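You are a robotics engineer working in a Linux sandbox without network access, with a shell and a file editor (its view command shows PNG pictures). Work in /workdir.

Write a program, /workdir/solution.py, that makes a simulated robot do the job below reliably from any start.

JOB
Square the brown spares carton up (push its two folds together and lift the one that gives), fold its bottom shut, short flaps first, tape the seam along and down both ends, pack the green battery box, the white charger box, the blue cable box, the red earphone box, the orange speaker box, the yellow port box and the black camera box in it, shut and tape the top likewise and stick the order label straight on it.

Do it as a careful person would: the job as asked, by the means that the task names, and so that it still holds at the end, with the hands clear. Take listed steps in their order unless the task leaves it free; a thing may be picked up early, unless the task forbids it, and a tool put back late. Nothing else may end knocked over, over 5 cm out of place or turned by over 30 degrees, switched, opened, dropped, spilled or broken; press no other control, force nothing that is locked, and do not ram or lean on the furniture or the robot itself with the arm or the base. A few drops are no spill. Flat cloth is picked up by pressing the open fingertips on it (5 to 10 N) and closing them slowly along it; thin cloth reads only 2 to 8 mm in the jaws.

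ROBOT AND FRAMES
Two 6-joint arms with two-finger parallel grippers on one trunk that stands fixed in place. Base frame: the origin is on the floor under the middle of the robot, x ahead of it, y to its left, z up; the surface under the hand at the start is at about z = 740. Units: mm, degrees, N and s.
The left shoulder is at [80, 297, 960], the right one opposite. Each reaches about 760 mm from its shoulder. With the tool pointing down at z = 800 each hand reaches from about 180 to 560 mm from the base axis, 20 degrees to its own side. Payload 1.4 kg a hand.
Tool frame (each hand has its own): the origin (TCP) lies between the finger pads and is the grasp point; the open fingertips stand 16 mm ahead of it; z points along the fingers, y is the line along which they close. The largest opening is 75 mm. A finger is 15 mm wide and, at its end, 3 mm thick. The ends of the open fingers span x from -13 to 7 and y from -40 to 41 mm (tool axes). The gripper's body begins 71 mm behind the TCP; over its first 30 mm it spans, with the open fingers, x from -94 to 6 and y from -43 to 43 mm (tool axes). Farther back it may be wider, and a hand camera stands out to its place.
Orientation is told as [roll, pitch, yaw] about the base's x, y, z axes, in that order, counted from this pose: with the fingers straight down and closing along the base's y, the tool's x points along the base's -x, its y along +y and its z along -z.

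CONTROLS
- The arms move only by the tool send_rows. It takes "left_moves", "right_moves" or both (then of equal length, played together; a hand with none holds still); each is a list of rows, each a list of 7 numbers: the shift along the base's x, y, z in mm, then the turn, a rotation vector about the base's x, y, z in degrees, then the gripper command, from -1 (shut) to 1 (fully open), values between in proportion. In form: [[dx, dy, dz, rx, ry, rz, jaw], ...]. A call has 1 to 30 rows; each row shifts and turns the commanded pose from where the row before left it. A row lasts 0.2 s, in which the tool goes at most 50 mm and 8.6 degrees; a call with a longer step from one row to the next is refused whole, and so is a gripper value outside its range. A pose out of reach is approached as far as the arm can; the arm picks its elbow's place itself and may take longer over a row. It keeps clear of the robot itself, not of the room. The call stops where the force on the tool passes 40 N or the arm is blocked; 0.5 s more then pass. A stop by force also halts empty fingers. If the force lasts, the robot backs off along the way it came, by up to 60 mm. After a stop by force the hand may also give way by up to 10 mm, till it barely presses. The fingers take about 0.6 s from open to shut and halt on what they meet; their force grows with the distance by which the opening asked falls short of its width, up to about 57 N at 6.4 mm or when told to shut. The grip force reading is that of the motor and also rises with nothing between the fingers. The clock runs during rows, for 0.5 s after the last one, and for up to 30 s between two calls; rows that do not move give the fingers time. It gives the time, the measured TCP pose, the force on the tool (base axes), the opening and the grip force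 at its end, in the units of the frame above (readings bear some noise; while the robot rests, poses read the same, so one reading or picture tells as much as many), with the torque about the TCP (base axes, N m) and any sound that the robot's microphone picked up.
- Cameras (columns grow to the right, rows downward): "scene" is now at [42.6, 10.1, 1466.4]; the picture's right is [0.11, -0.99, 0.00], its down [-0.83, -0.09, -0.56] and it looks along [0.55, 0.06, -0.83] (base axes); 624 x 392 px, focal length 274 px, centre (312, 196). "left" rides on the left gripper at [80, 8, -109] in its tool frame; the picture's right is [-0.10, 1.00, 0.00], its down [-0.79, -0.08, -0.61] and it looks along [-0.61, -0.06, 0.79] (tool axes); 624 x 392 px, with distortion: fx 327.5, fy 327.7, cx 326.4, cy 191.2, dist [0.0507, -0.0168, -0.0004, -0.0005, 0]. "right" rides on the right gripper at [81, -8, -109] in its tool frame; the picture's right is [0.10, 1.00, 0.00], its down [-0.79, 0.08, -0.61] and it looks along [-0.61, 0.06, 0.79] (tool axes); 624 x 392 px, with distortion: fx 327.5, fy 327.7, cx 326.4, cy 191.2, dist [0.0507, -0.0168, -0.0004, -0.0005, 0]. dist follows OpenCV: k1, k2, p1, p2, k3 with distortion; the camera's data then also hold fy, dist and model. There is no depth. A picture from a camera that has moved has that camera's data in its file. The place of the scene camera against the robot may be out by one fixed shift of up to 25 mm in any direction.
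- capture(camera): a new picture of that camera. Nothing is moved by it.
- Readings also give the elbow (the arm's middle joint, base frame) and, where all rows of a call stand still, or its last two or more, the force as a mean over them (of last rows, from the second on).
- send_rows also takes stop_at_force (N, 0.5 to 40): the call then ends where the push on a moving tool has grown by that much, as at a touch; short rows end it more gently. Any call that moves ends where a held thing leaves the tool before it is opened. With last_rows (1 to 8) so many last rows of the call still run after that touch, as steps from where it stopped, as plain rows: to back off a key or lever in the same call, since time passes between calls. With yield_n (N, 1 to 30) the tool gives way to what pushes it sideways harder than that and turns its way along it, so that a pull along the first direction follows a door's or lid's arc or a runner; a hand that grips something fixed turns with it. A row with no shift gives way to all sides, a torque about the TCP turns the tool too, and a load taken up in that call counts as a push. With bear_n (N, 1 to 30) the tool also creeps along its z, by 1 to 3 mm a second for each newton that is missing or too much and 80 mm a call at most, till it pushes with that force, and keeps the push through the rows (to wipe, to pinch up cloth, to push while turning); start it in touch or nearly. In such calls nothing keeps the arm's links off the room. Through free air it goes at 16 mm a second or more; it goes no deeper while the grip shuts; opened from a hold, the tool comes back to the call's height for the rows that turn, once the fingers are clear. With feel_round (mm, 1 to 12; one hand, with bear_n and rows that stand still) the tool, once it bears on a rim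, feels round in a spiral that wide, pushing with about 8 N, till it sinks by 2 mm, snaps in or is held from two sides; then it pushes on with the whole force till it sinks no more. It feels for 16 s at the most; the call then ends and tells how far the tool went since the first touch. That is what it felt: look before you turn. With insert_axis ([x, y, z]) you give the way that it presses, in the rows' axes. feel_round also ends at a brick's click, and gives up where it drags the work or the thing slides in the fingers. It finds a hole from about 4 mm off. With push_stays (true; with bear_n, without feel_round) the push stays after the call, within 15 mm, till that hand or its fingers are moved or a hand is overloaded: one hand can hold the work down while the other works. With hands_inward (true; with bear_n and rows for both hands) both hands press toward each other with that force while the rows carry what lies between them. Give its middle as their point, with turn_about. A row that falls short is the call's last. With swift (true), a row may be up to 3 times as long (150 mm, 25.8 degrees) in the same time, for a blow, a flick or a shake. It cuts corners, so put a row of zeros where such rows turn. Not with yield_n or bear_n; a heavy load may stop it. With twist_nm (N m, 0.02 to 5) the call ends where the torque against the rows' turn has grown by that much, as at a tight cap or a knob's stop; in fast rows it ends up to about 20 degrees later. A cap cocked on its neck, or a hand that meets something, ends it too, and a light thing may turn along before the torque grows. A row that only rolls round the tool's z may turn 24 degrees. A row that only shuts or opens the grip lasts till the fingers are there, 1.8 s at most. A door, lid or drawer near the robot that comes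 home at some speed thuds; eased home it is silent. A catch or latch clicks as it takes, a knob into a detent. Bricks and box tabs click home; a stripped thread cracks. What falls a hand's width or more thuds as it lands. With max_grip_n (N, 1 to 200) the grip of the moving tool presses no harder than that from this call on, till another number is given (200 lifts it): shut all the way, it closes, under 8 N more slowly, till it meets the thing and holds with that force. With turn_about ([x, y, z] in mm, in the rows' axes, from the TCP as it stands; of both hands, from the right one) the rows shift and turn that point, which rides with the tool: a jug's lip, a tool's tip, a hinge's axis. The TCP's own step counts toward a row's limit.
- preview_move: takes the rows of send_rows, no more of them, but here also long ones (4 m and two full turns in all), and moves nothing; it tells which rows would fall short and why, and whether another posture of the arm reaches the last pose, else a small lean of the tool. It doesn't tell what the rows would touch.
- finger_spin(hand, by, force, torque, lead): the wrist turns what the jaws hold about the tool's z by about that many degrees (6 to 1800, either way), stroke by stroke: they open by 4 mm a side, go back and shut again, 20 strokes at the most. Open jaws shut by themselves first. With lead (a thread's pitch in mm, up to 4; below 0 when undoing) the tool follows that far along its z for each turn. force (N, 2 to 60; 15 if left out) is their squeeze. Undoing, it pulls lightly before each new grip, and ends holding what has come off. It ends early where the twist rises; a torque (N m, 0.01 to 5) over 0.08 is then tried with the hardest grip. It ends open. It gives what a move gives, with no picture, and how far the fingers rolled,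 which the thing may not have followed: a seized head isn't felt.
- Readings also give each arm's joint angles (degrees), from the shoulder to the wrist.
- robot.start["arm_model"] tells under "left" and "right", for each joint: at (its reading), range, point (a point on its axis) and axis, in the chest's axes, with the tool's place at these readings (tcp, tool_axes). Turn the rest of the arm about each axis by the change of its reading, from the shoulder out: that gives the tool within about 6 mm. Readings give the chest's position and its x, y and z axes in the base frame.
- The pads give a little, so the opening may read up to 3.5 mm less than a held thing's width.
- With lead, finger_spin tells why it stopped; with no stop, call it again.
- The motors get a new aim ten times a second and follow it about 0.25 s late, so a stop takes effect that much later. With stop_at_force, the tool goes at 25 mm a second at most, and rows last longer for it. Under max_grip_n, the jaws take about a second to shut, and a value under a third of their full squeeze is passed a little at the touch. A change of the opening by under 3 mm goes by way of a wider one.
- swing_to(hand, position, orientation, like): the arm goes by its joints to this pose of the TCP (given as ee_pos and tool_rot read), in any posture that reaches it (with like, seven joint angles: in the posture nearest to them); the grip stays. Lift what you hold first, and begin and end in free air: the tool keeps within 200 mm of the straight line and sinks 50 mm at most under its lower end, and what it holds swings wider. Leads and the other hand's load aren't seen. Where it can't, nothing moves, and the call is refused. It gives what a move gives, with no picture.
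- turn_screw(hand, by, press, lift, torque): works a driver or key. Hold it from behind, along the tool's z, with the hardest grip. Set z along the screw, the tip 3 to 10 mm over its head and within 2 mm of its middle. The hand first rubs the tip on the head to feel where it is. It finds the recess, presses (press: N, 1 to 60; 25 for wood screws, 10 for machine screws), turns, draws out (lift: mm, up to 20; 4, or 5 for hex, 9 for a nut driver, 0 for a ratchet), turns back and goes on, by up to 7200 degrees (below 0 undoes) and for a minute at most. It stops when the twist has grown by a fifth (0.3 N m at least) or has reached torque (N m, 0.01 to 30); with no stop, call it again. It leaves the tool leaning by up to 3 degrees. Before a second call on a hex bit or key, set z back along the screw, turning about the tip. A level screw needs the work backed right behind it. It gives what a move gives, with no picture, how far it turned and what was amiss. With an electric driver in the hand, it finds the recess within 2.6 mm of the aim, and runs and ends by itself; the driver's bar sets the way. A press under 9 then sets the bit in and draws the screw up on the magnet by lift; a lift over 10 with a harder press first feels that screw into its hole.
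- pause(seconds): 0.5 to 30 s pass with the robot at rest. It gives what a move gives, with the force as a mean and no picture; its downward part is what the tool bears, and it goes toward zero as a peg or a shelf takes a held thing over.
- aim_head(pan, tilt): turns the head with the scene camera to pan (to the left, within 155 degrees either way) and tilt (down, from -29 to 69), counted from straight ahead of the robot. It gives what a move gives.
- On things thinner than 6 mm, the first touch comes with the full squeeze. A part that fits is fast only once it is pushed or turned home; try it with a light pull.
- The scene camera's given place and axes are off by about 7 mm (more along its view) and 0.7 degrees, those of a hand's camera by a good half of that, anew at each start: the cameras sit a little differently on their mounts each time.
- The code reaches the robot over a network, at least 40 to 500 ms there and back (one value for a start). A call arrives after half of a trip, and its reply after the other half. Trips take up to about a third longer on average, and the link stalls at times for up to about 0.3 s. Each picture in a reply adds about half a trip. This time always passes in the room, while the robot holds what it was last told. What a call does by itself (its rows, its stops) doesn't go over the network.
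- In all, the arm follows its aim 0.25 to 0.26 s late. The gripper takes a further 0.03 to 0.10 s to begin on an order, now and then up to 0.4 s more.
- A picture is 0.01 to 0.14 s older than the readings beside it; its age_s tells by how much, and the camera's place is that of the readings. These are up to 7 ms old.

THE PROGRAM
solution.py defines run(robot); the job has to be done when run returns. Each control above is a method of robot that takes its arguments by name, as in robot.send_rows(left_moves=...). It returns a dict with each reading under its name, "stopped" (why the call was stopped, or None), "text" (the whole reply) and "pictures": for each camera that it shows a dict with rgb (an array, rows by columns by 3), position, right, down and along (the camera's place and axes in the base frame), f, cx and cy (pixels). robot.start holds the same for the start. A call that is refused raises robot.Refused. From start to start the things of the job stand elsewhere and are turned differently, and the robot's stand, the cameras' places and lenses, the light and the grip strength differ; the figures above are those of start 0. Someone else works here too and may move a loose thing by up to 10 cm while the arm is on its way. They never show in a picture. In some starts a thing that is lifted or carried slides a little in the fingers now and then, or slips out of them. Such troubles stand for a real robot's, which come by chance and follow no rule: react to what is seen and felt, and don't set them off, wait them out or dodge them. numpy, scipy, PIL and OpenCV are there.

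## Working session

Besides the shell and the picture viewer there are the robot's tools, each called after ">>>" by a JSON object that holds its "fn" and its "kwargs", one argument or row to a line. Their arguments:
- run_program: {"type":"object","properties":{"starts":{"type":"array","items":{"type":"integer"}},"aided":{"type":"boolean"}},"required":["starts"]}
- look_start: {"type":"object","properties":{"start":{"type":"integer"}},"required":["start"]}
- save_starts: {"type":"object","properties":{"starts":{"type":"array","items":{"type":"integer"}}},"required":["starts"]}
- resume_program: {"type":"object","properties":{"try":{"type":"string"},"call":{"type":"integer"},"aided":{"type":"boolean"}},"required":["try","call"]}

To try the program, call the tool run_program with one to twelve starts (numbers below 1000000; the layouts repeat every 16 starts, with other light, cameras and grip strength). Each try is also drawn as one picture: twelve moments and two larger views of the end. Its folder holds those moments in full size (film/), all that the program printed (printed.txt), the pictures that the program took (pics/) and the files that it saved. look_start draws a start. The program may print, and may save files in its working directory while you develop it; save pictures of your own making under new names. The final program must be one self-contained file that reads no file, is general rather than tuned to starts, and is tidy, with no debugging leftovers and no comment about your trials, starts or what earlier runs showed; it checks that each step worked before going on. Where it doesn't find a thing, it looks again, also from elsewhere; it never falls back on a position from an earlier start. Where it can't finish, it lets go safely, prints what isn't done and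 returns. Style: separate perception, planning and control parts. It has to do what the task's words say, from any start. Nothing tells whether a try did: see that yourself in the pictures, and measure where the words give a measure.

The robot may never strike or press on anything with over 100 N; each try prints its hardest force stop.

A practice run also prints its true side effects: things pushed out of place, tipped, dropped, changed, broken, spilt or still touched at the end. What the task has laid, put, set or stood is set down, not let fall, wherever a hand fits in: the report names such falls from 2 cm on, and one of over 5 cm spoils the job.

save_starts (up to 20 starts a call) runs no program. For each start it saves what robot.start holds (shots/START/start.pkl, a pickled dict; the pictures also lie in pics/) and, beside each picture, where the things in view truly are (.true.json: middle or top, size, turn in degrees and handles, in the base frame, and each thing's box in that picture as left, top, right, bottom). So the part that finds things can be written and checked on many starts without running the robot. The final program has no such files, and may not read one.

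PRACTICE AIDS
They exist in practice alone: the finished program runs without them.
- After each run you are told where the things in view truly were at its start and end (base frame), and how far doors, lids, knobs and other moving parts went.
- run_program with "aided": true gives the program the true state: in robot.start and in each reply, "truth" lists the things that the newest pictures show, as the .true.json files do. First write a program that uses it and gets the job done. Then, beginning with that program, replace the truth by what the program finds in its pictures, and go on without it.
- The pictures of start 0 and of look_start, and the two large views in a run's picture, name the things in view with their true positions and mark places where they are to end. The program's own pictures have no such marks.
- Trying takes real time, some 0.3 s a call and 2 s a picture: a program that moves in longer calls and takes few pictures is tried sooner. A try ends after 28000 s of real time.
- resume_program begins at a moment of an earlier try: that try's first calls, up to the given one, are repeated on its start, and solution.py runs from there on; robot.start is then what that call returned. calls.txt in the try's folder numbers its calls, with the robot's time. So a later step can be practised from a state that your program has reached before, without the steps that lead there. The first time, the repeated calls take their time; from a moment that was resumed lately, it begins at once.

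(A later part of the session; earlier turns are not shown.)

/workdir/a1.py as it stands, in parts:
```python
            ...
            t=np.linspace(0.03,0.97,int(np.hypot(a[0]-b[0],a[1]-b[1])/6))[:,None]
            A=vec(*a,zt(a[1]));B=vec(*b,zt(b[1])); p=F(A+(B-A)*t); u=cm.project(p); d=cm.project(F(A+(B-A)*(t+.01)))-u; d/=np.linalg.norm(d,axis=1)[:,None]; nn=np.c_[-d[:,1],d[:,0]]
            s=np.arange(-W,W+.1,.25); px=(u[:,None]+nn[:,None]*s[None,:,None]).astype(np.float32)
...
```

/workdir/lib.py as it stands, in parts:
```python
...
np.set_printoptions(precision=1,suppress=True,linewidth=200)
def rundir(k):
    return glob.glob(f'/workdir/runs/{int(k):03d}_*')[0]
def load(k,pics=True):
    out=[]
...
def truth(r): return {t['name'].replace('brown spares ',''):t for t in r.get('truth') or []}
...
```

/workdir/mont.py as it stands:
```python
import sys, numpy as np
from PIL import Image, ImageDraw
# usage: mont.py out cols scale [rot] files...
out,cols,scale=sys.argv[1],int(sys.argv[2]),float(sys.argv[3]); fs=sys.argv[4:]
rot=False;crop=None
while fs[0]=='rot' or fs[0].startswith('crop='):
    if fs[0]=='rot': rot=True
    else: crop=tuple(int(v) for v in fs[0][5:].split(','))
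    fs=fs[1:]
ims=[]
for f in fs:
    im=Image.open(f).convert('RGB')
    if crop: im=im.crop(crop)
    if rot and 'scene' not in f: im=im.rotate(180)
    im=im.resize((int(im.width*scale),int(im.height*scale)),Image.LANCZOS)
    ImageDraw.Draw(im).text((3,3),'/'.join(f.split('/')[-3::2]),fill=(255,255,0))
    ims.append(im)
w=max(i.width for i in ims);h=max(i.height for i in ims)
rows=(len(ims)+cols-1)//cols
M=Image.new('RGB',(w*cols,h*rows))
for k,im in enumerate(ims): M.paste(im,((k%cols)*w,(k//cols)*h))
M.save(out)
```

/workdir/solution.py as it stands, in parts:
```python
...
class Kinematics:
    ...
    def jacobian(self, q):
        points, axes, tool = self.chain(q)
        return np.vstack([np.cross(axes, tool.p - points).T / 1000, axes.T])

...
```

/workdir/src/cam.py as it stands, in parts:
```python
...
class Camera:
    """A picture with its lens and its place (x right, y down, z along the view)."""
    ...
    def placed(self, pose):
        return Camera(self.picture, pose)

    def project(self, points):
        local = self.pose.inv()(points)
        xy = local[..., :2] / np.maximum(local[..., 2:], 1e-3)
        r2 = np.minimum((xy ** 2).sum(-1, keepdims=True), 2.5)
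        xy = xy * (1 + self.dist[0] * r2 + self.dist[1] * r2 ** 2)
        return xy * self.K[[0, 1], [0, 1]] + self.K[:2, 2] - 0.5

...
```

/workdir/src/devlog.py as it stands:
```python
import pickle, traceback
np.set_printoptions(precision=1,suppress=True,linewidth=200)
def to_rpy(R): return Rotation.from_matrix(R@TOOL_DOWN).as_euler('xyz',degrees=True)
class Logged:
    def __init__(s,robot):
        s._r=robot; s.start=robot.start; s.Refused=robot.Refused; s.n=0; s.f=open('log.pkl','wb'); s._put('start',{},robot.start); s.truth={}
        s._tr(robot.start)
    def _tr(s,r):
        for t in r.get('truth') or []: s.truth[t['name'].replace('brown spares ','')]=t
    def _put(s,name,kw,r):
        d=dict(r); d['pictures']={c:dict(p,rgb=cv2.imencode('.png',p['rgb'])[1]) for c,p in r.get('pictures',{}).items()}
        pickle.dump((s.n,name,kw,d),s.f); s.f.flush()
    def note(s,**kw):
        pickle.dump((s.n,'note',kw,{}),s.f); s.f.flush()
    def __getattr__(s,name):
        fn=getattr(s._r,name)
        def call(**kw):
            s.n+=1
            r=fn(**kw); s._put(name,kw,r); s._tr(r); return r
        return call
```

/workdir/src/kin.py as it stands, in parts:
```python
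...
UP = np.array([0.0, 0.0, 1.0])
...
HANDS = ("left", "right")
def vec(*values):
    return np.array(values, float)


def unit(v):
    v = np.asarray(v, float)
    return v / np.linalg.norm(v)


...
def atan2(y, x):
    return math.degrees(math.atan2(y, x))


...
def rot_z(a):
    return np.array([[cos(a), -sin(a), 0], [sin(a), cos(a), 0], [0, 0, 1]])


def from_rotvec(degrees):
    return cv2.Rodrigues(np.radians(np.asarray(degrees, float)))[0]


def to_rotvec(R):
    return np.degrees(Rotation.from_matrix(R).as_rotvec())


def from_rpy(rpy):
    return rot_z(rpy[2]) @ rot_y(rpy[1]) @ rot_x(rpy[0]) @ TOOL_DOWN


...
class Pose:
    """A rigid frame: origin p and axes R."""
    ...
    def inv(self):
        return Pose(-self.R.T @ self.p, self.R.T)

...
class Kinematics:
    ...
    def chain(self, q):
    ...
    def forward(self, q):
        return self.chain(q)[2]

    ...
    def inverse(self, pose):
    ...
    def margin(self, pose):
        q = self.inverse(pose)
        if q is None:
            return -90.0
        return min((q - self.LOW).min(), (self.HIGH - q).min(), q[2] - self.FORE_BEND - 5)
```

View /workdir/pics/o.png

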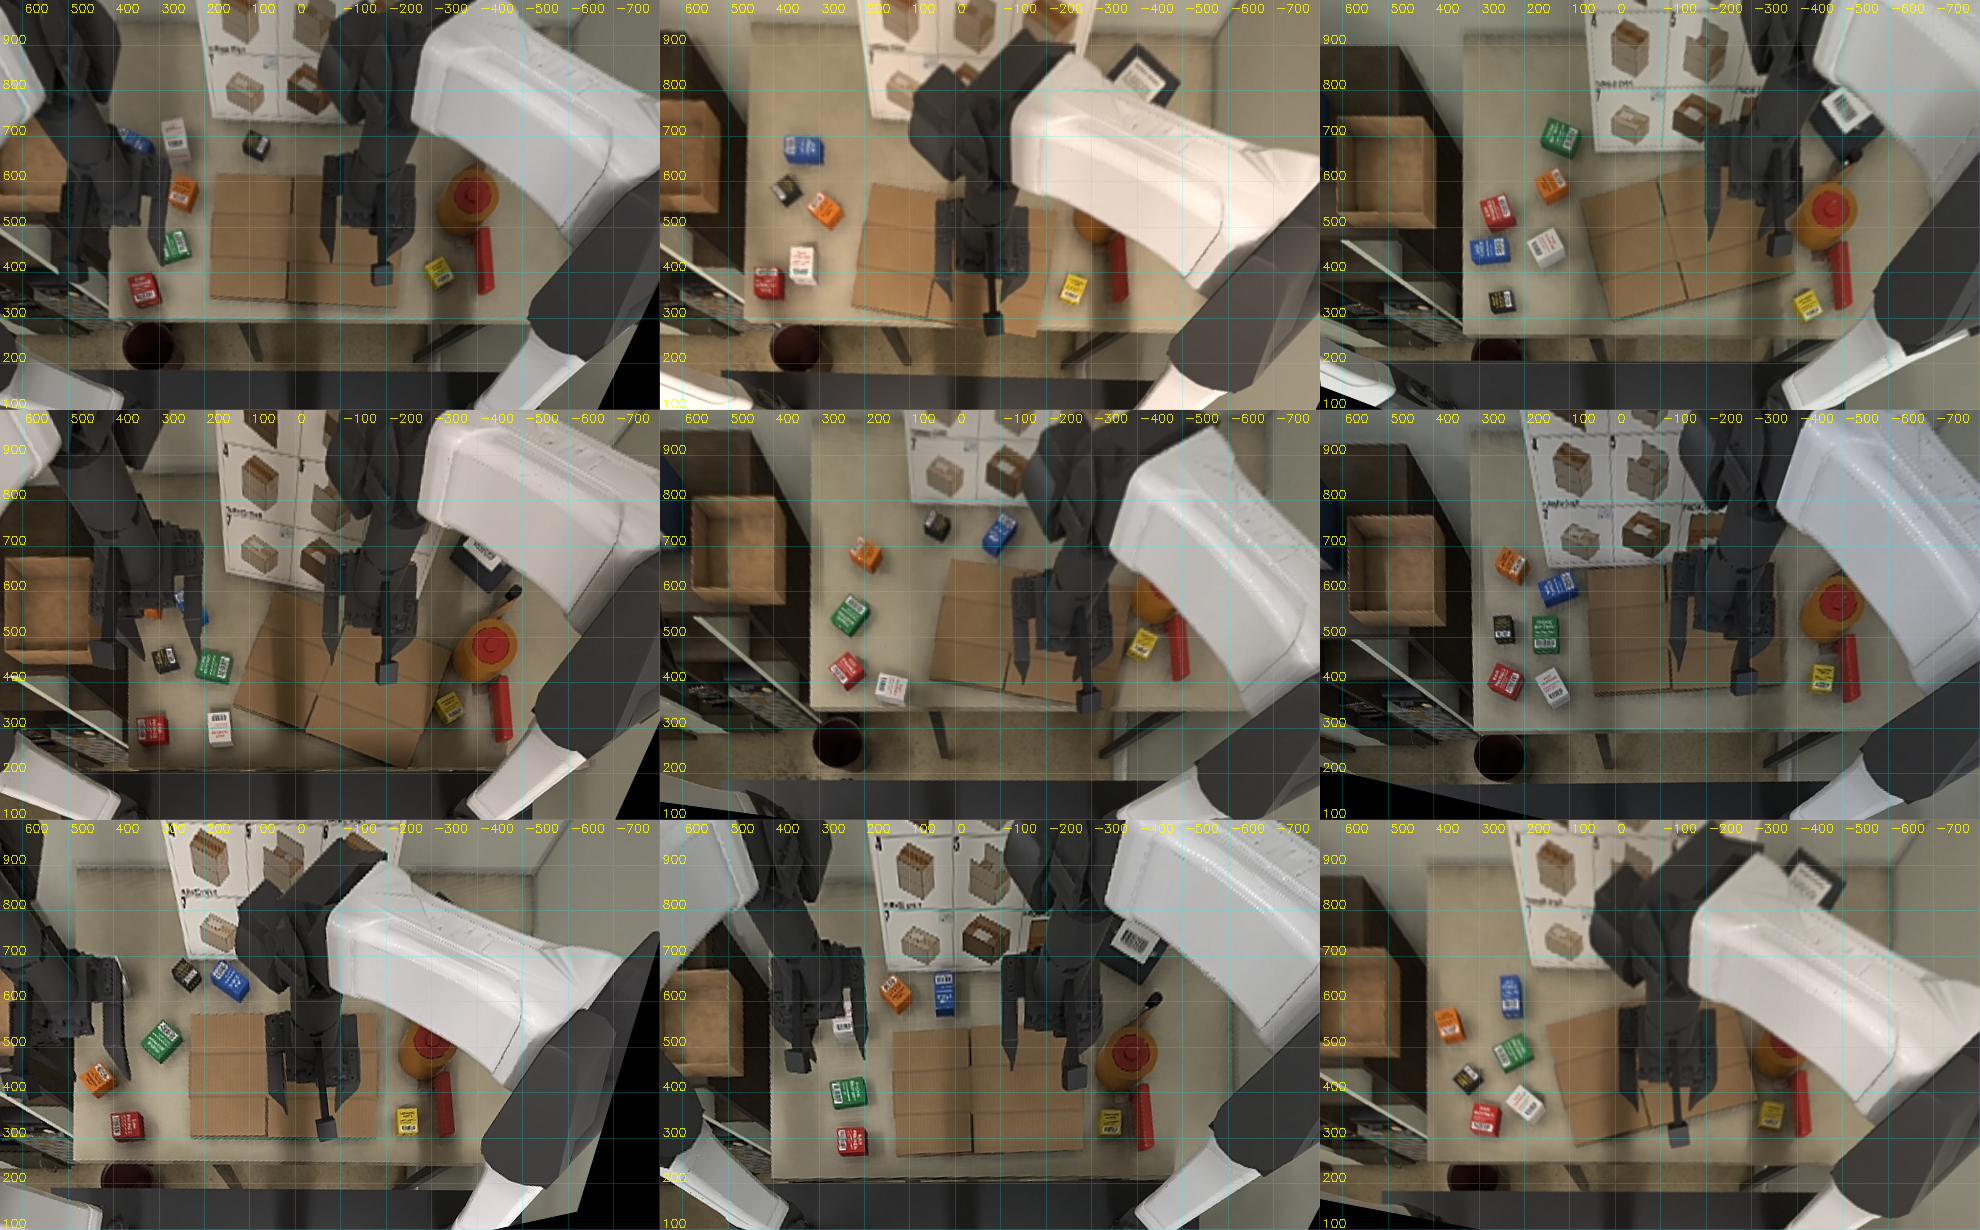

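```bash
cd /workdir; sed -i 's/nn=np.c_\[-d\[:,1\],d\[:,0\]\]/nn=np.c_[d[:,1],-d[:,0]]/; /^print({k/d' a1.py; rm pics/o.png; python3 a1.py
```

```text
0 293 rms 0.69 dcam [4.4 7.1 7.2] dtcp [4.6 0.9 7. ] rot [-0.5  0.1 -3.7] rot(tool) [0.5 0.1 3.7] dq [-0.5  1.  -2.8  2.3  0.4  3.3] q [35.8 23.4 82.1 74.3 89.8 34.9]
5 232 rms 0.48 dcam [-12.2   1.3  -3.2] dtcp [-5.8  0.4  0.5] rot [ 1.8 -1.3 -3.4] rot(tool) [0.9 0.2 4. ] dq [ 0.8 -0.4  0.4  0.1  1.1  4.7] q [ 55.3  16.8 105.7  43.5 119.6 -30.8]
7 260 rms 0.6 dcam [-5.1  5.5  7.5] dtcp [-1.7 -0.1  6.6] rot [-0.5  0.2 -3.6] rot(tool) [ 0.8 -0.2  3.5] dq [ 0.1 -0.7 -0.5  1.   0.9  3.6] q [27.3 32.6 73.3 66.6 79.4  3.4]
9 252 rms 0.58 dcam [ 8.3  3.9 13.2] dtcp [ 4.  -1.8 10.8] rot [ 0.6  1.2 -3.9] rot(tool) [1.  0.4 4. ] dq [-0.8  0.2 -2.8  3.6 -0.5  3.5] q [45.4 23.  91.7 49.7 98.2 79.6]
11 249 rms 0.49 dcam [ 5.8 -6.2  9.9] dtcp [  2.9 -10.3   7. ] rot [ 0.5  2.  -3.4] rot(tool) [0.2 0.3 4. ] dq [-2.  -0.5 -0.7  2.3 -0.7  1.8] q [ 22.4  16.3 101.   44.5  69.4  56.8]
13 213 rms 0.44 dcam [-9.6  5.1 -4.5] dtcp [-3.1  2.4 -0.1] rot [ 1.4 -2.3 -3.5] rot(tool) [ 1.1 -0.5  4.3] dq [ 0.4 -0.5  0.7 -0.5  1.   4.6] q [ 54.7  43.8  63.8  72.7 118.3  -2.5]
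15 289 rms 0.53 dcam [-4.6  9.3  5.6] dtcp [-1.2  2.7  5.8] rot [ 0.1 -0.1 -4. ] rot(tool) [ 1.  -0.   3.9] dq [ 0.5  0.2 -1.6  1.7  1.1  4.4] q [40.8 12.1 95.6 58.2 95.1 15.4]
17 241 rms 0.72 dcam [-7.6 -0.7  8.1] dtcp [-2.9 -3.7  8. ] rot [ 0.3  0.6 -3.7] rot(tool) [0.1 0.1 3.8] dq [-0.6 -0.7 -0.7  1.6  0.   3.3] q [ 30.4  27.5  81.1  60.7  85.9 -25.7]
19 219 rms 0.76 dcam [-11.9  -0.7   3.7] dtcp [-5.8 -1.5  5.4] rot [ 1.  -0.5 -3.8] rot(tool) [0.4 0.2 3.9] dq [ 0.3 -1.   0.2  0.8  0.6  4.3] q [ 43.3  27.6  83.2  56.5 103.7 -42.1]
21 212 rms 0.94 dcam [-10.8 -42.8  -1.4] dtcp [ -4.4 -39.2   3.3] rot [ 2.5  0.8 -4. ] rot(tool) [ 0.  -2.5  4. ] dq [-5.6 -5.2  8.  -2.7 -2.7 -1.4] q [ 24.4  42.5  64.7  67.2  76.4 -60.6]
23 234 rms 0.75 dcam [-4.2 -4.7  6.4] dtcp [ 0.2 -5.7  6.4] rot [ 0.2  1.1 -3.7] rot(tool) [-0.5 -0.1  3.8] dq [-1.1  0.2 -1.8  2.  -0.4  2.7] q [ 27.9  43.4  58.8  73.   80.9 -42.1]
25 210 rms 0.74 dcam [ -8.7 -23.7   0.9] dtcp [ -4.9 -19.7   4.7] rot [ 2.8 -0.5 -2.3] rot(tool) [-0.3 -2.2  3. ] dq [-2.2 -6.2  8.2 -4.2 -1.7  0.3] q [ 44.8  37.   66.4  71.8 104.6 -33.3]
27 224 rms 0.5 dcam [-5.6  5.8  0.1] dtcp [-0.9  1.8  3.3] rot [ 1.2 -1.6 -3.6] rot(tool) [ 0.5 -0.3  4.1] dq [ 0.1 -0.2 -0.6  0.6  0.7  4.2] q [ 52.3  44.3  63.1  71.7 114.4   9.9]
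29 206 rms 0.63 dcam [8.  3.5 8. ] dtcp [ 2.1 -0.7  7.3] rot [-0.1  0.8 -4.1] rot(tool) [ 0.5 -1.1  4. ] dq [ 0.2 -0.  -1.9  2.9  0.9  4.3] q [ 38.2  26.1  93.8  42.2  92.1 112.3]
31 223 rms 0.71 dcam [-8.1 -0.4  7. ] dtcp [-2.9 -3.5  7.2] rot [ 0.5  0.5 -4. ] rot(tool) [0.2 0.  4. ] dq [-0.5 -1.  -0.1  1.1  0.1  3.5] q [ 32.7  30.6  82.4  53.4  86.9 -23.5]
```

```bash
cd /workdir; cat > src/e3.py <<'EOF'
def run(robot):
    robot=Logged(robot)
    kin={h:Kinematics(h) for h in HANDS}
    last=robot.start
    cmd={h:Pose(last[h+'_ee_pos'],from_rpy(last[h+'_tool_rot'])) for h in HANDS}
    def go(T,n=None,extra=0):
        Q={h:(kin[h].inverse(cmd[h]),kin[h].inverse(T[h])) for h in T}
        if n is None: n=int(max(np.abs(a-b).max() for a,b in Q.values())/5)+2
        while True:
            rows={};ok=True
            for h in T:
                a,b=Q[h];c=cmd[h];rows[h]=[]
                for i in range(1,n+1):
                    t=i/n; t=t if n<4 else 1-(1-t)**1.4
                    P=kin[h].forward(a+(b-a)*t); d=P.p-c.p; w=to_rotvec(P.R@c.R.T); c=P
                    ok&=np.linalg.norm(d)<49 and np.linalg.norm(w)<8.5
                    rows[h].append([*map(float,d),*map(float,w),1.0])
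                rows[h]+=[[0,0,0,0,0,0,1.0]]*extra
            if ok:break
            n+=1
        for i in range(0,n+extra,30): r=robot.send_rows(**{h+'_moves':rows[h][i:i+30] for h in T})
        for h in T:
            cmd[h]=T[h]; robot.note(h=h,q0=Q[h][0],qc=Q[h][1],q=np.delete(r[h+'_joint angles'],2),F=r[h+'_wrist_force'],M=r[h+'_moment'],n=n)
        if r['stopped'] or 'short' in r['text'] or 'leant' in r['text']: print(robot.n,r['text'][-400:])
    c=robot.truth['carton']; mid=vec(*c['centre'])+rot_z(c['yaw'])@vec(85,0,0)
    rng=np.random.default_rng(1)
    park={h:Pose([250,(330 if h=='left' else -330),1000],from_rpy([0,-10,0])) for h in HANDS}
    go(park); robot.capture(camera='scene')
    for h in HANDS:
        k=0; o='left' if h=='right' else 'right'
        while k<12:
            R=from_rpy([rng.uniform(-50,50),rng.uniform(-30,40),rng.uniform(-130,130)])
            look=R@unit([-0.4,0,0.92])
            if look[2]>-0.6: continue
            cam=mid-look*rng.uniform(260,400)+vec(0,60 if h=='left' else -60,0)
            P=Pose(cam-R@vec(80,0,-109),R)
            if P.p[2]<850 or kin[h].margin(P)<5: continue
            a,b=kin[h].inverse(cmd[h]),kin[h].inverse(P)
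            if min(kin[h].forward(a+(b-a)*t).p[2] for t in np.linspace(0,1,9))<830: continue
            go({h:P,o:kin[o].forward(kin[o].inverse(park[o])+rng.uniform(-5,5,6))}); robot.capture(camera=h); k+=1
            go({g:kin[g].forward(kin[g].inverse(cmd[g])+rng.choice([-4,4],6)) for g in (h,)},n=3)
        go({h:park[h]})
    robot.aim_head(pan=0,tilt=50);robot.capture(camera='scene')
    robot.aim_head(pan=-25,tilt=65);robot.capture(camera='scene')
    robot.aim_head(pan=25,tilt=65);robot.capture(camera='scene')
EOF
cat src/kin.py src/devlog.py src/e3.py > solution.py
```

```text
(no output)
```

>>> {"fn": "run_program", "kwargs": {
  "starts": [0,1,8],
  "aided": true
}}

```text
start 0: the simulator could not run this start; take another

start 1: the program ran to its end; ended at 162 s after 86 calls; force stops 0; side effects: none; picture: runs/005_start1/film.png
truly, at the start (base frame, mm): brown spares carton middle [481.0, -13.0, 742.0], turned -78.0 degrees; green battery box middle [421.0, 178.0, 749.0], turned -148.0 degrees; brown spares carton inside top [437.0, -22.0, 828.0], turned -78.0 degrees; white charger box middle [668.0, 93.0, 757.0], turned -106.0 degrees; blue cable box middle [521.0, 216.0, 752.0], turned -36.0 degrees; red earphone box middle [330.0, 151.0, 754.0], turned 172.0 degrees; orange speaker box middle [680.0, 304.0, 753.0], turned 73.0 degrees; yellow port box middle [378.0, -378.0, 750.0], turned -55.0 degrees; black camera box middle [624.0, 223.0, 751.0], turned -133.0 degrees; order label middle [728.0, -431.0, 815.0], turned -120.0 degrees; brown spares carton back bottom flap middle [425.0, -199.0, 752.0], turned to 0.0 degrees (shut 90.0, open 0.0); brown spares carton front bottom flap middle [389.0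, -33.0, 742.0], turned to 0.0 degrees (shut 90.0, open 0.0); brown spares carton left bottom flap middle [385.0, 3.0, 749.0], turned to 0.0 degrees (shut 90.0, open 0.0); brown spares carton left wall middle [473.0, 22.0, 749.0], turned to 2.0 degrees (shut 90.0, open 0.0); brown spares carton back wall middle [517.0, -179.0, 752.0], turned to 178.0 degrees (shut 90.0, open 0.0); brown spares carton left top flap middle [561.0, 41.0, 749.0], turned to 0.0 degrees (shut 90.0, open 0.0)
truly, at the end (base frame, mm): green battery box middle [421.0, 178.0, 749.0], turned -148.0 degrees; brown spares carton inside top [437.0, -22.0, 828.0], turned -78.0 degrees; white charger box middle [668.0, 93.0, 757.0], turned -106.0 degrees; blue cable box middle [521.0, 216.0, 752.0], turned -36.0 degrees; red earphone box middle [330.0, 151.0, 754.0], turned 172.0 degrees; orange speaker box middle [680.0, 304.0, 753.0], turned 73.0 degrees; yellow port box middle [378.0, -378.0, 750.0], turned -55.0 degrees; black camera box middle [624.0, 223.0, 751.0], turned -133.0 degrees; order label middle [728.0, -431.0, 815.0], turned -120.0 degrees; brown spares carton right bottom flap middle [436.0, -232.0, 745.0], turned to -0.0 degrees (shut 90.0, open 0.0); brown spares carton back bottom flap middle [425.0, -199.0, 752.0], turned to 0.0 degrees (shut 90.0, open 0.0); red tape gun middle [499.0, -408.0, 769.0], turned 5.0 degrees; brown spares carton back wall middle [517.0, -179.0, 752.0], turned to 178.0 degrees (shut 90.0, open 0.0); brown spares carton front bottom flap middle [389.0, -33.0, 742.0], turned to 0.0 degrees (shut 90.0, open 0.0); brown spares carton left bottom flap middle [385.0, 3.0, 749.0], turned to 0.0 degrees (shut 90.0, open 0.0)
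truly, parts that move: brown spares carton back bottom flap turns from 90 (shut) to 0 (open) degrees: 0 at the start, 0 to 0 on the way, 0 at the end; brown spares carton front bottom flap turns from 90 (shut) to 0 (open) degrees: 0 at the start, 0 to 0 on the way, 0 at the end; brown spares carton left bottom flap turns from 90 (shut) to 0 (open) degrees: 0 at the start, 0 to 0 on the way, 0 at the end; brown spares carton left wall turns from 90 (shut) to 0 (open) degrees: 2 at the start, 2 to 2 on the way, 2 at the end; brown spares carton back wall turns from 90 (shut) to 0 (open) degrees: 178 at the start, 178 to 178 on the way, 178 at the end; brown spares carton left top flap turns from 90 (shut) to 0 (open) degrees: 0 at the start, 0 to 0 on the way, 0 at the end; brown spares carton front top flap turns from 90 (shut) to 0 (open) degrees: 0 at the start, 0 to 0 on the way, 0 at the end; brown spares carton right bottom flap turns from 90 (shut) to 0 (open) degrees: -0 at the start, -0 to -0 on the way, -0 at the end

start 8: the program ran to its end; ended at 139 s after 82 calls; force stops 0; side effects: none; picture: runs/005_start8/film.png
truly, at the start (base frame, mm): brown spares carton middle [387.0, 98.0, 742.0], turned -89.0 degrees; green battery box middle [584.0, 106.0, 749.0], turned -150.0 degrees; brown spares carton inside top [342.0, 97.0, 828.0], turned -89.0 degrees; white charger box middle [265.0, 300.0, 757.0], turned -74.0 degrees; blue cable box middle [436.0, 268.0, 752.0], turned -98.0 degrees; red earphone box middle [364.0, 380.0, 754.0], turned -163.0 degrees; orange speaker box middle [585.0, 222.0, 753.0], turned 178.0 degrees; yellow port box middle [310.0, -267.0, 750.0], turned -60.0 degrees; black camera box middle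 [575.0, 364.0, 751.0], turned 25.0 degrees; order label middle [651.0, -319.0, 815.0], turned -134.0 degrees; brown spares carton back bottom flap middle [295.0, -73.0, 752.0], turned to 0.0 degrees (shut 90.0, open 0.0); brown spares carton front bottom flap middle [293.0, 96.0, 742.0], turned to 0.0 degrees (shut 90.0, open 0.0); brown spares carton back wall middle [389.0, -72.0, 752.0], turned to 178.0 degrees (shut 90.0, open 0.0); brown spares carton left bottom flap middle [296.0, 132.0, 749.0], turned to 0.0 degrees (shut 90.0, open 0.0); brown spares carton left wall middle [386.0, 133.0, 749.0], turned to 2.0 degrees (shut 90.0, open 0.0); brown spares carton back top flap middle [482.0, -71.0, 752.0], turned to 0.0 degrees (shut 90.0, open 0.0)
truly, at the end (base frame, mm): brown spares carton middle [387.0, 98.0, 742.0], turned -89.0 degrees; green battery box middle [584.0, 106.0, 749.0], turned -150.0 degrees; brown spares carton inside top [342.0, 97.0, 828.0], turned -89.0 degrees; white charger box middle [265.0, 300.0, 757.0], turned -74.0 degrees; blue cable box middle [436.0, 268.0, 752.0], turned -98.0 degrees; red earphone box middle [364.0, 380.0, 754.0], turned -163.0 degrees; orange speaker box middle [585.0, 222.0, 753.0], turned 178.0 degrees; yellow port box middle [310.0, -267.0, 750.0], turned -60.0 degrees; black camera box middle [575.0, 364.0, 751.0], turned 25.0 degrees; order label middle [651.0, -319.0, 815.0], turned -134.0 degrees; red tape gun middle [399.0, -308.0, 769.0], turned 5.0 degrees; brown spares carton left bottom flap middle [296.0, 132.0, 749.0], turned to 0.0 degrees (shut 90.0, open 0.0); brown spares carton right bottom flap middle [299.0, -109.0, 745.0], turned to -0.0 degrees (shut 90.0, open 0.0); brown spares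 carton left wall middle [386.0, 133.0, 749.0], turned to 2.0 degrees (shut 90.0, open 0.0); brown spares carton front bottom flap middle [293.0, 96.0, 742.0], turned to 0.0 degrees (shut 90.0, open 0.0); brown spares carton back bottom flap middle [295.0, -73.0, 752.0], turned to 0.0 degrees (shut 90.0, open 0.0)
truly, parts that move: brown spares carton back bottom flap turns from 90 (shut) to 0 (open) degrees: 0 at the start, 0 to 0 on the way, 0 at the end; brown spares carton front bottom flap turns from 90 (shut) to 0 (open) degrees: 0 at the start, 0 to 0 on the way, 0 at the end; brown spares carton back wall turns from 90 (shut) to 0 (open) degrees: 178 at the start, 178 to 178 on the way, 178 at the end; brown spares carton left bottom flap turns from 90 (shut) to 0 (open) degrees: 0 at the start, 0 to 0 on the way, 0 at the end; brown spares carton left wall turns from 90 (shut) to 0 (open) degrees: 2 at the start, 2 to 2 on the way, 2 at the end; brown spares carton back top flap turns from 90 (shut) to 0 (open) degrees: 0 at the start, 0 to 0 on the way, 0 at the end; brown spares carton left top flap turns from 90 (shut) to 0 (open) degrees: 0 at the start, 0 to 0 on the way, 0 at the end; brown spares carton front top flap turns from 90 (shut) to 0 (open) degrees: 0 at the start, 0 to 0 on the way, 0 at the end
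```

```bash
cd /workdir; ls runs
```

```text
003_start0
004_start0
005_start0
005_start1
005_start8
```

```bash
cd /workdir; ls -la runs/005_start0 runs/005_start1 | head -30; ps aux --sort=-%cpu | head -5
cat > a2.py <<'EOF'
from lib import *
import lib
def loadd(d):
    out=[]
    with open(d+'/log.pkl','rb') as f:
        while True:
            try: out.append(pickle.load(f))
            except Exception: break
    return out
import os
np.set_printoptions(precision=2)
for d in ('runs/005_start0','runs/005_start1','runs/005_start8'):
    if not os.path.exists(d+'/log.pkl'): continue
    L=loadd(d); print(d,len(L),[ (e[3].get('left_ee_pos'),e[3].get('right_ee_pos')) for e in L if e[1]=='send_rows'][-1])
    for h in HANDS:
        N=[e[2] for e in L if e[1]=='note' and e[2]['h']==h]
        dq=np.array([n['q']-n['qc'] for n in N]); mv=np.array([n['qc']-n['q0'] for n in N])
        print(h)
        for j in range(6):
            a=dq[mv[:,j]>3.5,j];b=dq[mv[:,j]<-3.5,j]; print('  j',j,'pos %.2f+-%.2f neg %.2f+-%.2f'%(a.mean(),a.std(),b.mean(),b.std()))
        k=Kinematics(h)
        tau=np.array([k.jacobian(n['q']).T@np.r_[n['F'],n['M']] for n in N])
        A=np.c_[np.radians(dq),np.ones(len(dq))]; c,res,*_=np.linalg.lstsq(A,tau,rcond=None); print(c.T,np.sqrt(res/len(dq)))
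EOF
timeout 100 python3 a2.py
```

```text
runs/005_start0:
total 7880
drwxr-xr-x 4 agent agent    4096 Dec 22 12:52 .
drwxr-xr-x 7 agent agent    4096 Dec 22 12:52 ..
drwxr-xr-x 2 agent agent    4096 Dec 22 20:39 .link
-rw-r--r-- 1 agent agent 8041785 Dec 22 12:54 log.pkl
drwxr-xr-x 2 agent agent    4096 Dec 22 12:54 pics
-rw-r--r-- 1 agent agent       0 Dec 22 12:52 printed.txt
-rw-r--r-- 1 agent agent    8076 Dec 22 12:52 solution.py

runs/005_start1:
total 11368
drwxr-xr-x 4 agent agent    4096 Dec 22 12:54 .
drwxr-xr-x 7 agent agent    4096 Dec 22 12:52 ..
-rw-r--r-- 1 agent agent    1680 Jan  1  1970 calls.txt
drwxr-xr-x 2 agent agent    4096 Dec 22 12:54 film
-rw-r--r-- 1 agent agent 1673028 Jan  1  1970 film.png
-rw-r--r-- 1 agent agent 9933024 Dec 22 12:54 log.pkl
drwxr-xr-x 2 agent agent    4096 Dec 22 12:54 pics
-rw-r--r-- 1 agent agent       0 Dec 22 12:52 printed.txt
-rw-r--r-- 1 agent agent    8076 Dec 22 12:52 solution.py
USER       PID %CPU %MEM    VSZ   RSS TTY      STAT START   TIME COMMAND
root      1119  0.3  0.0      0     0 ?        I    20:39   0:00 [kworker/0:2-virtio_vsock]
root      1100  0.1  0.0      0     0 ?        I    20:39   0:00 [kworker/1:1-virtio_vsock]
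root         1  0.1  0.3  65052 12780 ?        S<Ll 12:46   0:50 /process_api --firecracker-init --addr 0.0.0.0:2024 --max-ws-buffer-size 32768 --block-local-connections --log-vsock-port 5002 --control-vsock-port 5001 --listen-vsock-port 2024 --tcp-readiness-only --auth-required
runs/005_start0 141 ([255.4, 340.5, 1015.7], [325.2, -121.4, 812.6])
left
  j 0 pos -0.38+-0.08 neg 0.34+-0.13
  j 1 pos -1.00+-0.31 neg 1.48+-0.47
  j 2 pos -0.93+-0.19 neg 0.99+-0.45
  j 3 pos -0.89+-0.44 neg 0.95+-0.25
  j 4 pos -1.17+-0.27 neg 1.03+-0.29
  j 5 pos -1.00+-0.27 neg 0.87+-0.20
[[ 37.73  -1.11   3.74   0.35   9.21   2.49  -0.02]
 [ -3.2    8.34  28.16  -5.58  -1.58  -1.32   0.13]
 [ -8.72 -22.17  61.36  -8.29  -0.71  -6.97   0.27]
 [ -4.68 -27.48  29.62  -3.6   -0.26  -0.04   0.21]
 [-15.75   0.13  -3.21  -2.41   3.34  -0.48  -0.  ]
 [ -6.63  -0.29   0.6   -0.54   0.49  -2.99   0.  ]] [0.44 0.35 0.54 0.37 0.2  0.09]
right
  j 0 pos -0.58+-0.14 neg 0.17+-0.10
  j 1 pos -0.75+-0.30 neg 1.42+-0.36
  j 2 pos -0.98+-0.13 neg 1.03+-0.26
  j 3 pos -0.82+-0.26 neg 0.95+-0.23
  j 4 pos -1.09+-0.17 neg 0.85+-0.18
  j 5 pos -1.12+-0.21 neg 0.65+-0.10
[[ 40.18   3.55  -2.35   0.63   5.81  -3.08   0.16]
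 [ -3.3    1.55  34.84   2.    -5.96  -0.86   0.06]
 [  3.85 -32.4   69.08   4.97  -5.07  -1.27   0.27]
 [  2.43 -32.72  35.69   6.94  -1.37   0.2    0.23]
 [-19.67  -2.73  -1.43  -0.68   4.41  -3.9   -0.1 ]
 [  2.5    2.8   -1.09  -1.54  -1.86   3.91   0.01]] [0.29 0.31 0.46 0.34 0.15 0.12]
runs/005_start1 163 ([232.3, 344.7, 998.7], [249.4, -331.3, 991.4])
left
  j 0 pos -0.47+-0.20 neg 0.32+-0.22
  j 1 pos -1.07+-0.47 neg 1.29+-0.53
  j 2 pos -0.81+-0.24 neg 1.25+-0.42
  j 3 pos -1.22+-0.30 neg 1.24+-0.17
  j 4 pos -1.12+-0.24 neg 1.23+-0.23
  j 5 pos -1.11+-0.17 neg 1.05+-0.23
[[ 21.59  -2.11   3.36   2.1   13.5    5.27  -0.02]
 [ -1.78   7.79  35.21   0.99  -0.43   0.57   0.01]
 [-10.45 -16.65  69.95   3.09   0.22  -0.04  -0.11]
 [ -4.71 -23.34  36.62   3.32  -3.02  -0.32   0.01]
 [-14.53   3.14  -0.92  -0.12   0.03  -4.74   0.01]
 [ -5.27  -2.95   1.36   0.47   0.64  -2.83  -0.02]] [0.47 0.35 0.47 0.42 0.21 0.1 ]
right
  j 0 pos -0.44+-0.14 neg 0.34+-0.21
  j 1 pos -0.83+-0.34 neg 1.59+-0.57
  j 2 pos -0.92+-0.21 neg 0.94+-0.58
  j 3 pos -0.93+-0.43 neg 0.83+-0.30
  j 4 pos -1.02+-0.26 neg 1.01+-0.33
  j 5 pos -1.04+-0.21 neg 1.14+-0.17
[[ 26.87  -2.84  -6.42   0.36   9.13  -2.12   0.03]
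 [  0.64   4.76  34.05   5.66  -5.41  -1.87   0.14]
 [  2.7  -28.66  70.73  19.56  -7.     1.52   0.29]
 [  8.85 -32.5   35.35  15.85  -5.88   0.67   0.25]
 [-17.56   3.56  -1.59  -1.54   7.54  -4.16  -0.01]
 [  6.65  -1.37   0.64   0.32  -3.23   3.4   -0.02]] [0.67 0.38 0.59 0.41 0.17 0.16]
runs/005_start8 159 ([241.4, 337.2, 995.5], [256.6, -332.6, 1001.3])
left
  j 0 pos -0.47+-0.16 neg 0.43+-0.17
  j 1 pos -0.97+-0.30 neg 1.15+-0.36
  j 2 pos -1.03+-0.21 neg 1.17+-0.24
  j 3 pos -0.88+-0.20 neg 1.18+-0.15
  j 4 pos -1.29+-0.28 neg 1.31+-0.25
  j 5 pos -0.85+-0.23 neg 0.92+-0.19
[[ 22.46  -3.68   0.9    4.65   6.25   6.62  -0.03]
 [  7.78   1.4   25.02  -3.97  -1.87   1.05   0.1 ]
 [ 13.44 -27.33  58.83  -2.06  -4.66  -1.46   0.17]
 [ 11.34 -30.01  28.37   1.82  -2.69  -1.54   0.09]
 [-13.92   3.37   0.93  -2.7    2.11  -4.43  -0.03]
 [ -4.3   -0.32   0.81   0.4   -0.16  -3.51  -0.01]] [0.33 0.21 0.34 0.24 0.17 0.11]
right
  j 0 pos -0.38+-0.13 neg 0.55+-0.17
  j 1 pos -1.13+-0.37 neg 1.10+-0.39
  j 2 pos -0.80+-0.25 neg 1.40+-0.38
  j 3 pos -1.07+-0.28 neg 0.97+-0.23
  j 4 pos -1.09+-0.17 neg 1.07+-0.28
  j 5 pos -0.89+-0.16 neg 1.04+-0.24
[[ 25.48  -0.28   1.79  -4.17  -0.99  -7.12   0.02]
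 [ -0.94   0.87  27.37  -0.3    2.02   3.4   -0.04]
 [  6.3  -32.27  56.62   3.89   1.51   8.71  -0.21]
 [  2.64 -35.35  26.34   5.28   1.2    3.51  -0.06]
 [-19.39  -3.19  -0.66   0.39   7.51   0.55   0.  ]
 [  4.24   4.93  -0.53   1.28  -3.1    4.34  -0.  ]] [0.43 0.17 0.31 0.21 0.12 0.08]
```

```bash
cd /workdir; python3 - <<'EOF'
s=open('src/devlog.py').read()
s=s.replace("import pickle, traceback","""import pickle, traceback, signal, time, os, threading
class Watchdog(BaseException): pass
_W={'t0':time.time(),'cpu':time.process_time(),'limit':1500}
def _watch():
    import _thread
    for _ in range(100000):
        time.sleep(2)
        over=max(time.process_time()-_W['cpu']-60,time.time()-_W['t0']-_W['limit']-200)
        if over>0: _thread.interrupt_main()
        if over>30: os._exit(3)
def _arm_watchdog():
    def bite(*a): raise Watchdog('cpu')
    try:
        signal.signal(signal.SIGPROF,bite); signal.setitimer(signal.ITIMER_PROF,60,5)
    except ValueError:
        if not _W.get('th'): _W['th']=threading.Thread(target=_watch,daemon=True); _W['th'].start(); print('thread watchdog')
    _W['cpu']=time.process_time()
    if time.time()-_W['t0']>_W['limit']: raise Watchdog('real time')""")
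s=s.replace("            s.n+=1\n","            s.n+=1; _arm_watchdog()\n").replace("        s._tr(robot.start)\n","        s._tr(robot.start); _W['t0']=time.time(); _arm_watchdog()\n")
open('src/devlog.py','w').write(s)
s=open('lib.py').read()
s=s.replace("""def rundir(k):
    return glob.glob(f'/workdir/runs/{int(k):03d}_*')[0]""","""def rundir(k):
    k=str(k).split('_')
    return sorted(glob.glob(f'/workdir/runs/{int(k[0]):03d}_'+('start'+k[1] if len(k)>1 else '*')))[0]""")
open('lib.py','w').write(s)
EOF
cat > a3.py <<'EOF'
from lib import *
import sys
np.set_printoptions(precision=2)
def chroma(rgb):
    f=cv2.GaussianBlur(rgb.astype(np.float32),(0,0),0.7)+4
    return np.log(f[...,0]/f[...,2]),np.log(f.mean(-1))
def zt(y): return 753.7 if y<35 else 753.7-(y-35)/170*6
def model(g):
    Hb,Hl,yl,yr,cb,cl,sl=vec(136,132,204,-204,50.5,47,36)+g
    return [((-Hb,-200),(-Hb,30),1),((-Hl,40),(-Hl,200),2),((Hb,30),(Hb,-200),1),((Hl,200),(Hl,40),2),((-130,yl),(130,yl),1),((130,yr),(-130,yr),1),
 ((-cb,-200),(-cb,30),0),((cb,-200),(cb,30),0),((-cl,40),(-cl,200),0),((cl,40),(cl,200),0),((-130,sl),(-55,sl),0),((130,sl),(55,sl),0)]
def pts(g,F):
    P=[];D=[];K=[]
    for (a,b,k),(a0,b0,_) in zip(model(g),model(g*0)):
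        t=np.linspace(0.03,0.97,int(np.hypot(a0[0]-b0[0],a0[1]-b0[1])/12))[:,None];A=vec(*a,zt(a[1]));B=vec(*b,zt(b[1]))
        P.append(A+(B-A)*t);D.append(unit(B-A)+0*t);K+=[k]*len(t)
    return F(np.vstack(P)),np.vstack(D)@F.R.T,np.array(K)
for run in sys.argv[1:]:
  L=load(run); T=truth(L[0][3]); c=T['carton']
  d=vec(*T['carton left wall']['pivot'])-T['carton back wall']['pivot']; yaw=atan2(d[1],d[0])-90
  F0=Pose((vec(*c['centre'])+T['carton back wall']['centre'])/2*[1,1,0],rot_z(yaw))
  for h in HANDS:
    k=Kinematics(h);V=[];last=None;dq=np.zeros(6)
    for n,fn,kw,r in L:
        if h+'_ee_pos' in r:last=r
        if fn=='note' and kw['h']==h: dq=kw['q']-kw['qc']
        if h in r.get('pictures',{}):
            cam=Camera(r['pictures'][h]);q=np.delete(last[h+'_joint angles'],2);ch,lum=chroma(cam.rgb)
            dark=np.zeros(ch.shape,np.uint8)
            cv2.fillPoly(dark,[np.int32([(238,128),(55,300),(90,392),(560,392),(565,295),(410,140),(392,150),(395,325),(325,320),(320,280),(235,275),(250,135)])],1)
            if h=='left': dark=cv2.dilate(cv2.morphologyEx((lum<np.log(60)).astype(np.uint8),cv2.MORPH_OPEN,np.ones((7,7))),np.ones((11,11)))
            V.append(dict(cam=cam,q=q,ch=ch,lum=lum,dark=dark.astype(np.float32),dq=np.clip(dq,-.5,.5)*2,m=k.forward(q).inv()@cam.pose))
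    if len(V)<6: continue
    M=Pose(np.mean([v['m'].p for v in V],0),Rotation.from_matrix([v['m'].R for v in V]).mean().as_matrix())
    for v in V:
        p,a,t=k.chain(v['q']); mass=[(1.2,(p[1]+p[2])/2,1),(1.0,(p[2]+p[3])/2,2),(.5,p[3],3),(.4,p[4],4),(.6,p[4]+t.R[:,2]*70,5)]
        v['g']=np.array([sum(m*np.cross(c_-p[j],-UP)@a[j]/100 for m,c_,l in mass if l>=j) for j in range(6)])
    def campose(x,v): return k.forward(v['q']+x[:6]+x[12:18]*v['g']+x[18:24]*v['dq'])@Pose(M.p+x[6:9],from_rotvec(x[9:12])@M.R)
    for mode in (0,1):
      sig=np.r_[[3]*6,[3]*3,[.3]*3,[1 if mode else 1e-4]*6,[.5 if mode else 1e-4]*6,[3]*7,.4,.4,.1]
      x=np.zeros(len(sig))
      FF=lambda x:F0@Pose([x[31],x[32],0],rot_z(x[33]))
      for W in (40,25,15,8,5,4):
        P,D,K=pts(x[24:31],FF(x));obs=[]
        for v in V:
            cm=v['cam'].placed(campose(x,v));u=cm.project(P);d=cm.project(P+D)-u;d/=np.linalg.norm(d,axis=1)[:,None];nn=np.c_[d[:,1],-d[:,0]]
            s=np.arange(-W,W+.1,.25); px=(u[:,None]+nn[:,None]*s[None,:,None]).astype(np.float32)
            def S(im,o): return cv2.remap(im,px[...,0]+np.float32(o*nn[:,:1]),px[...,1]+np.float32(o*nn[:,1:]),1,borderValue=np.nan)
            ch,lum=v['ch'],v['lum']
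            out=np.cross(UP,D); far=((P-cm.pose.p)*out).sum(1)>0
            sc=np.where(K[:,None]>0,S(ch,-1.5)-S(ch,1.5),np.minimum(S(lum,-3),S(lum,3))-S(lum,0))
            sc=np.where((S(v['dark'],0)<.1)&np.isfinite(sc)&(S(ch,-3)>0.35),sc,-1)
            kk=sc.argmax(1); ok=(sc.max(1)>np.where(K>0,.12,.03))&((K>0)|(W<20))&((K==0)|(far&(K==1))|(W>10))
            obs.append((ok,nn[ok],px[np.arange(len(kk)),kk][ok]))
        def f(x):
            P=pts(x[24:31],FF(x))[0]
            return np.concatenate([((v['cam'].placed(campose(x,v)).project(P[o[0]])-o[2])*o[1]).sum(1) for v,o in zip(V,obs)])
        for it in range(3):
            r=f(x);J=np.array([(f(x+e*sig*1e-3)-r)*1e3 for e in np.eye(len(x))]).T;w=1/(1+(r/max(W/6,.7))**2)/max(W/6,.7)**2/4
            x=x+sig*np.linalg.solve(J.T@(J*w[:,None])+np.eye(len(x)),-J.T@(w*r)-x/sig)
      r=f(x);print(run,h,'n',len(r),'med %.2f'%np.median(np.abs(r)),'off',x[:6],'mount',x[6:12],'geo',x[24:31])
      if mode: print('     flex',x[12:18],'lash',x[18:24],'g',np.mean([v['g'] for v in V],0),'M',M.p)
EOF
timeout 500 python3 a3.py 5_0 5_1 5_8
timeout 60 python3 - <<'EOF'
from lib import *
np.set_printoptions(precision=2)
for run in ('5_1','5_8'):
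  L=load(run,False)
  for h in HANDS:
    N=[e[2] for e in L if e[1]=='note' and e[2]['h']==h];k=Kinematics(h)
    dq=np.array([n['q']-n['qc'] for n in N])
    for nm,tau in (('F',np.array([k.jacobian(n['q'])[:3].T@n['F'] for n in N])),('M',np.array([k.jacobian(n['q'])[3:].T@n['M'] for n in N]))):
        c,res,*_=np.linalg.lstsq(np.radians(dq),tau,rcond=None); print(nm,np.diag(c),np.sqrt(res/len(dq)))
print(c.T)
EOF
```

```text
5_0 left n 1147 med 0.85 off [ 0.07 -0.44  0.59  0.93  3.37 -4.36] mount [-2.81 -4.1  -0.33  0.45 -0.27  0.13] geo [ 3.01  0.   11.01  4.24  1.27  1.    7.18]
5_0 left n 1166 med 0.50 off [ 0.37  0.57 -0.01  1.58  3.22 -4.27] mount [-2.69 -4.57 -2.26  0.33  0.01  0.14] geo [ 3.97  0.    6.21 -2.13  1.63  0.82  2.42]
     flex [ 0.    0.   -0.21  0.71 -0.21  0.  ] lash [ 0.18  0.09  0.05  0.14 -0.07  0.05] g [ 0.    7.17  5.    0.27  0.   -0.  ] M [  80.34    8.06 -110.14]
5_0 right n 1017 med 0.51 off [-0.34 -0.55  0.87 -0.22  0.7   3.5 ] mount [ 0.51  1.52 -8.2   0.17 -0.1   0.  ] geo [ 0.93  0.   -2.33 -0.43  0.59  0.14 -2.73]
5_0 right n 1012 med 0.36 off [-0.09 -0.91  0.11 -0.02  0.65  3.68] mount [-0.55  1.81 -6.78  0.18  0.   -0.  ] geo [ 0.23  0.    0.11  2.85  0.41 -0.28 -0.07]
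     flex [0.   0.07 0.03 0.73 0.21 0.  ] lash [0.11 0.08 0.02 0.04 0.01 0.09] g [ 0.    8.03  4.96  0.24 -0.05 -0.  ] M [  80.9    -8.41 -108.49]
5_1 left n 1210 med 0.73 off [ 0.72  0.06  0.26 -3.03  0.37  0.44] mount [ 8.44  1.54 -1.47  0.32 -0.86 -0.03] geo [-0.68  0.   -4.96 -5.19  0.06 -1.04 -4.28]
5_1 left n 1217 med 0.47 off [ 0.6  -1.7   2.12 -3.86  0.25  0.28] mount [ 5.29 -0.12 -2.34 -0.02 -0.51  0.01] geo [-1.04  0.   -4.07 -0.24 -0.28 -1.11 -2.57]
     flex [ 0.    0.12 -0.12  0.26 -0.52  0.  ] lash [ 0.17  0.12  0.13 -0.02  0.08  0.11] g [0.   8.64 5.05 0.38 0.   0.  ] M [  80.49    7.76 -110.25]
5_1 right n 806 med 1.45 off [-0.56 -2.29  1.66  1.87  1.28 -1.89] mount [-2.59 -1.01  1.54 -0.21  0.04  0.01] geo [ 5.12  0.    0.93 -4.99  2.85  1.58 -1.54]
5_1 right n 918 med 0.62 off [-0.09  2.78 -2.46  4.3   1.14 -1.3 ] mount [ 0.36  0.52 -1.17 -0.25 -0.29 -0.02] geo [2.2  0.   1.74 0.54 1.21 0.33 1.89]
     flex [ 0.   -0.11 -0.19  1.83 -1.27  0.  ] lash [ 0.03  0.13  0.05  0.18 -0.18 -0.03] g [0.   8.63 4.89 0.13 0.02 0.  ] M [  79.86   -8.02 -109.39]
5_8 left n 1234 med 0.74 off [-0.49 -0.09 -0.12  1.01  0.53 -0.04] mount [-2.52  2.22  0.74  0.31  0.15 -0.05] geo [ 2.44  0.    1.83 -5.44  1.04 -0.   -0.37]
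5_8 left n 1256 med 0.49 off [-0.23  0.38  0.73  0.33  0.52  0.29] mount [-3.06 -0.43 -0.8  -0.12  0.53  0.  ] geo [ 2.35  0.   -1.4  -5.83  0.98  0.08 -2.97]
     flex [ 0.   -0.03 -0.15  0.48 -0.7   0.  ] lash [ 0.12  0.14  0.09  0.07 -0.18 -0.08] g [0.   6.04 4.92 0.12 0.01 0.  ] M [  80.02    8.07 -109.68]
5_8 right n 1158 med 0.83 off [ 0.74 -0.83  0.61 -0.96  1.9  -0.96] mount [ 1.19  0.15  3.78  0.33  0.25 -0.01] geo [-0.41  0.   -1.79  1.96  0.01 -0.81 -1.21]
5_8 right n 1162 med 0.49 off [ 0.64 -0.48  1.44 -1.31  1.72 -1.11] mount [ 1.83 -1.72  3.22  0.    0.01  0.02] geo [-0.96  0.   -1.66  3.22 -0.18 -0.72 -1.19]
     flex [ 0.    0.03 -0.19  1.04 -1.05  0.  ] lash [ 0.22  0.13  0.04 -0.17  0.02 -0.03] g [ 0.    6.92  5.07  0.16 -0.01 -0.  ] M [  80.16   -8.21 -109.49]
F [21.82  8.12 66.54 -0.68 -3.57  0.45] [0.47 0.35 0.48 0.42 0.2  0.09]
M [ 0.46 -0.08  0.75  4.04  3.59 -3.28] [0.02 0.03 0.03 0.03 0.02 0.03]
F [25.61  7.58 73.28 14.57  3.44  0.27] [0.67 0.4  0.65 0.47 0.16 0.15]
M [ 0.36 -0.06 -0.29  3.26  4.06  3.26] [0.02 0.03 0.03 0.03 0.02 0.03]
F [21.73  3.02 58.89 -2.34 -1.84 -0.22] [0.33 0.23 0.37 0.25 0.17 0.11]
M [ 1.11 -0.49  0.11  4.19  3.7  -3.38] [0.03 0.03 0.03 0.03 0.02 0.03]
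F [25.87  0.84 51.27  0.88  3.79  0.71] [0.44 0.18 0.38 0.24 0.12 0.08]
M [ 0.37 -0.06  0.45  3.89  3.73  3.61] [0.02 0.04 0.04 0.04 0.02 0.02]
[[ 0.37 -0.16  0.15  0.36 -0.82 -3.37]
 [ 0.24 -0.06  0.45  3.89 -0.31 -0.03]
 [ 0.24 -0.06  0.45  3.89 -0.31 -0.03]
 [ 0.24 -0.06  0.45  3.89 -0.31 -0.03]
 [-0.85  0.22 -0.03  0.02  3.73  0.33]
 [-0.15  0.81  0.36 -0.6  -0.12  3.61]]
```

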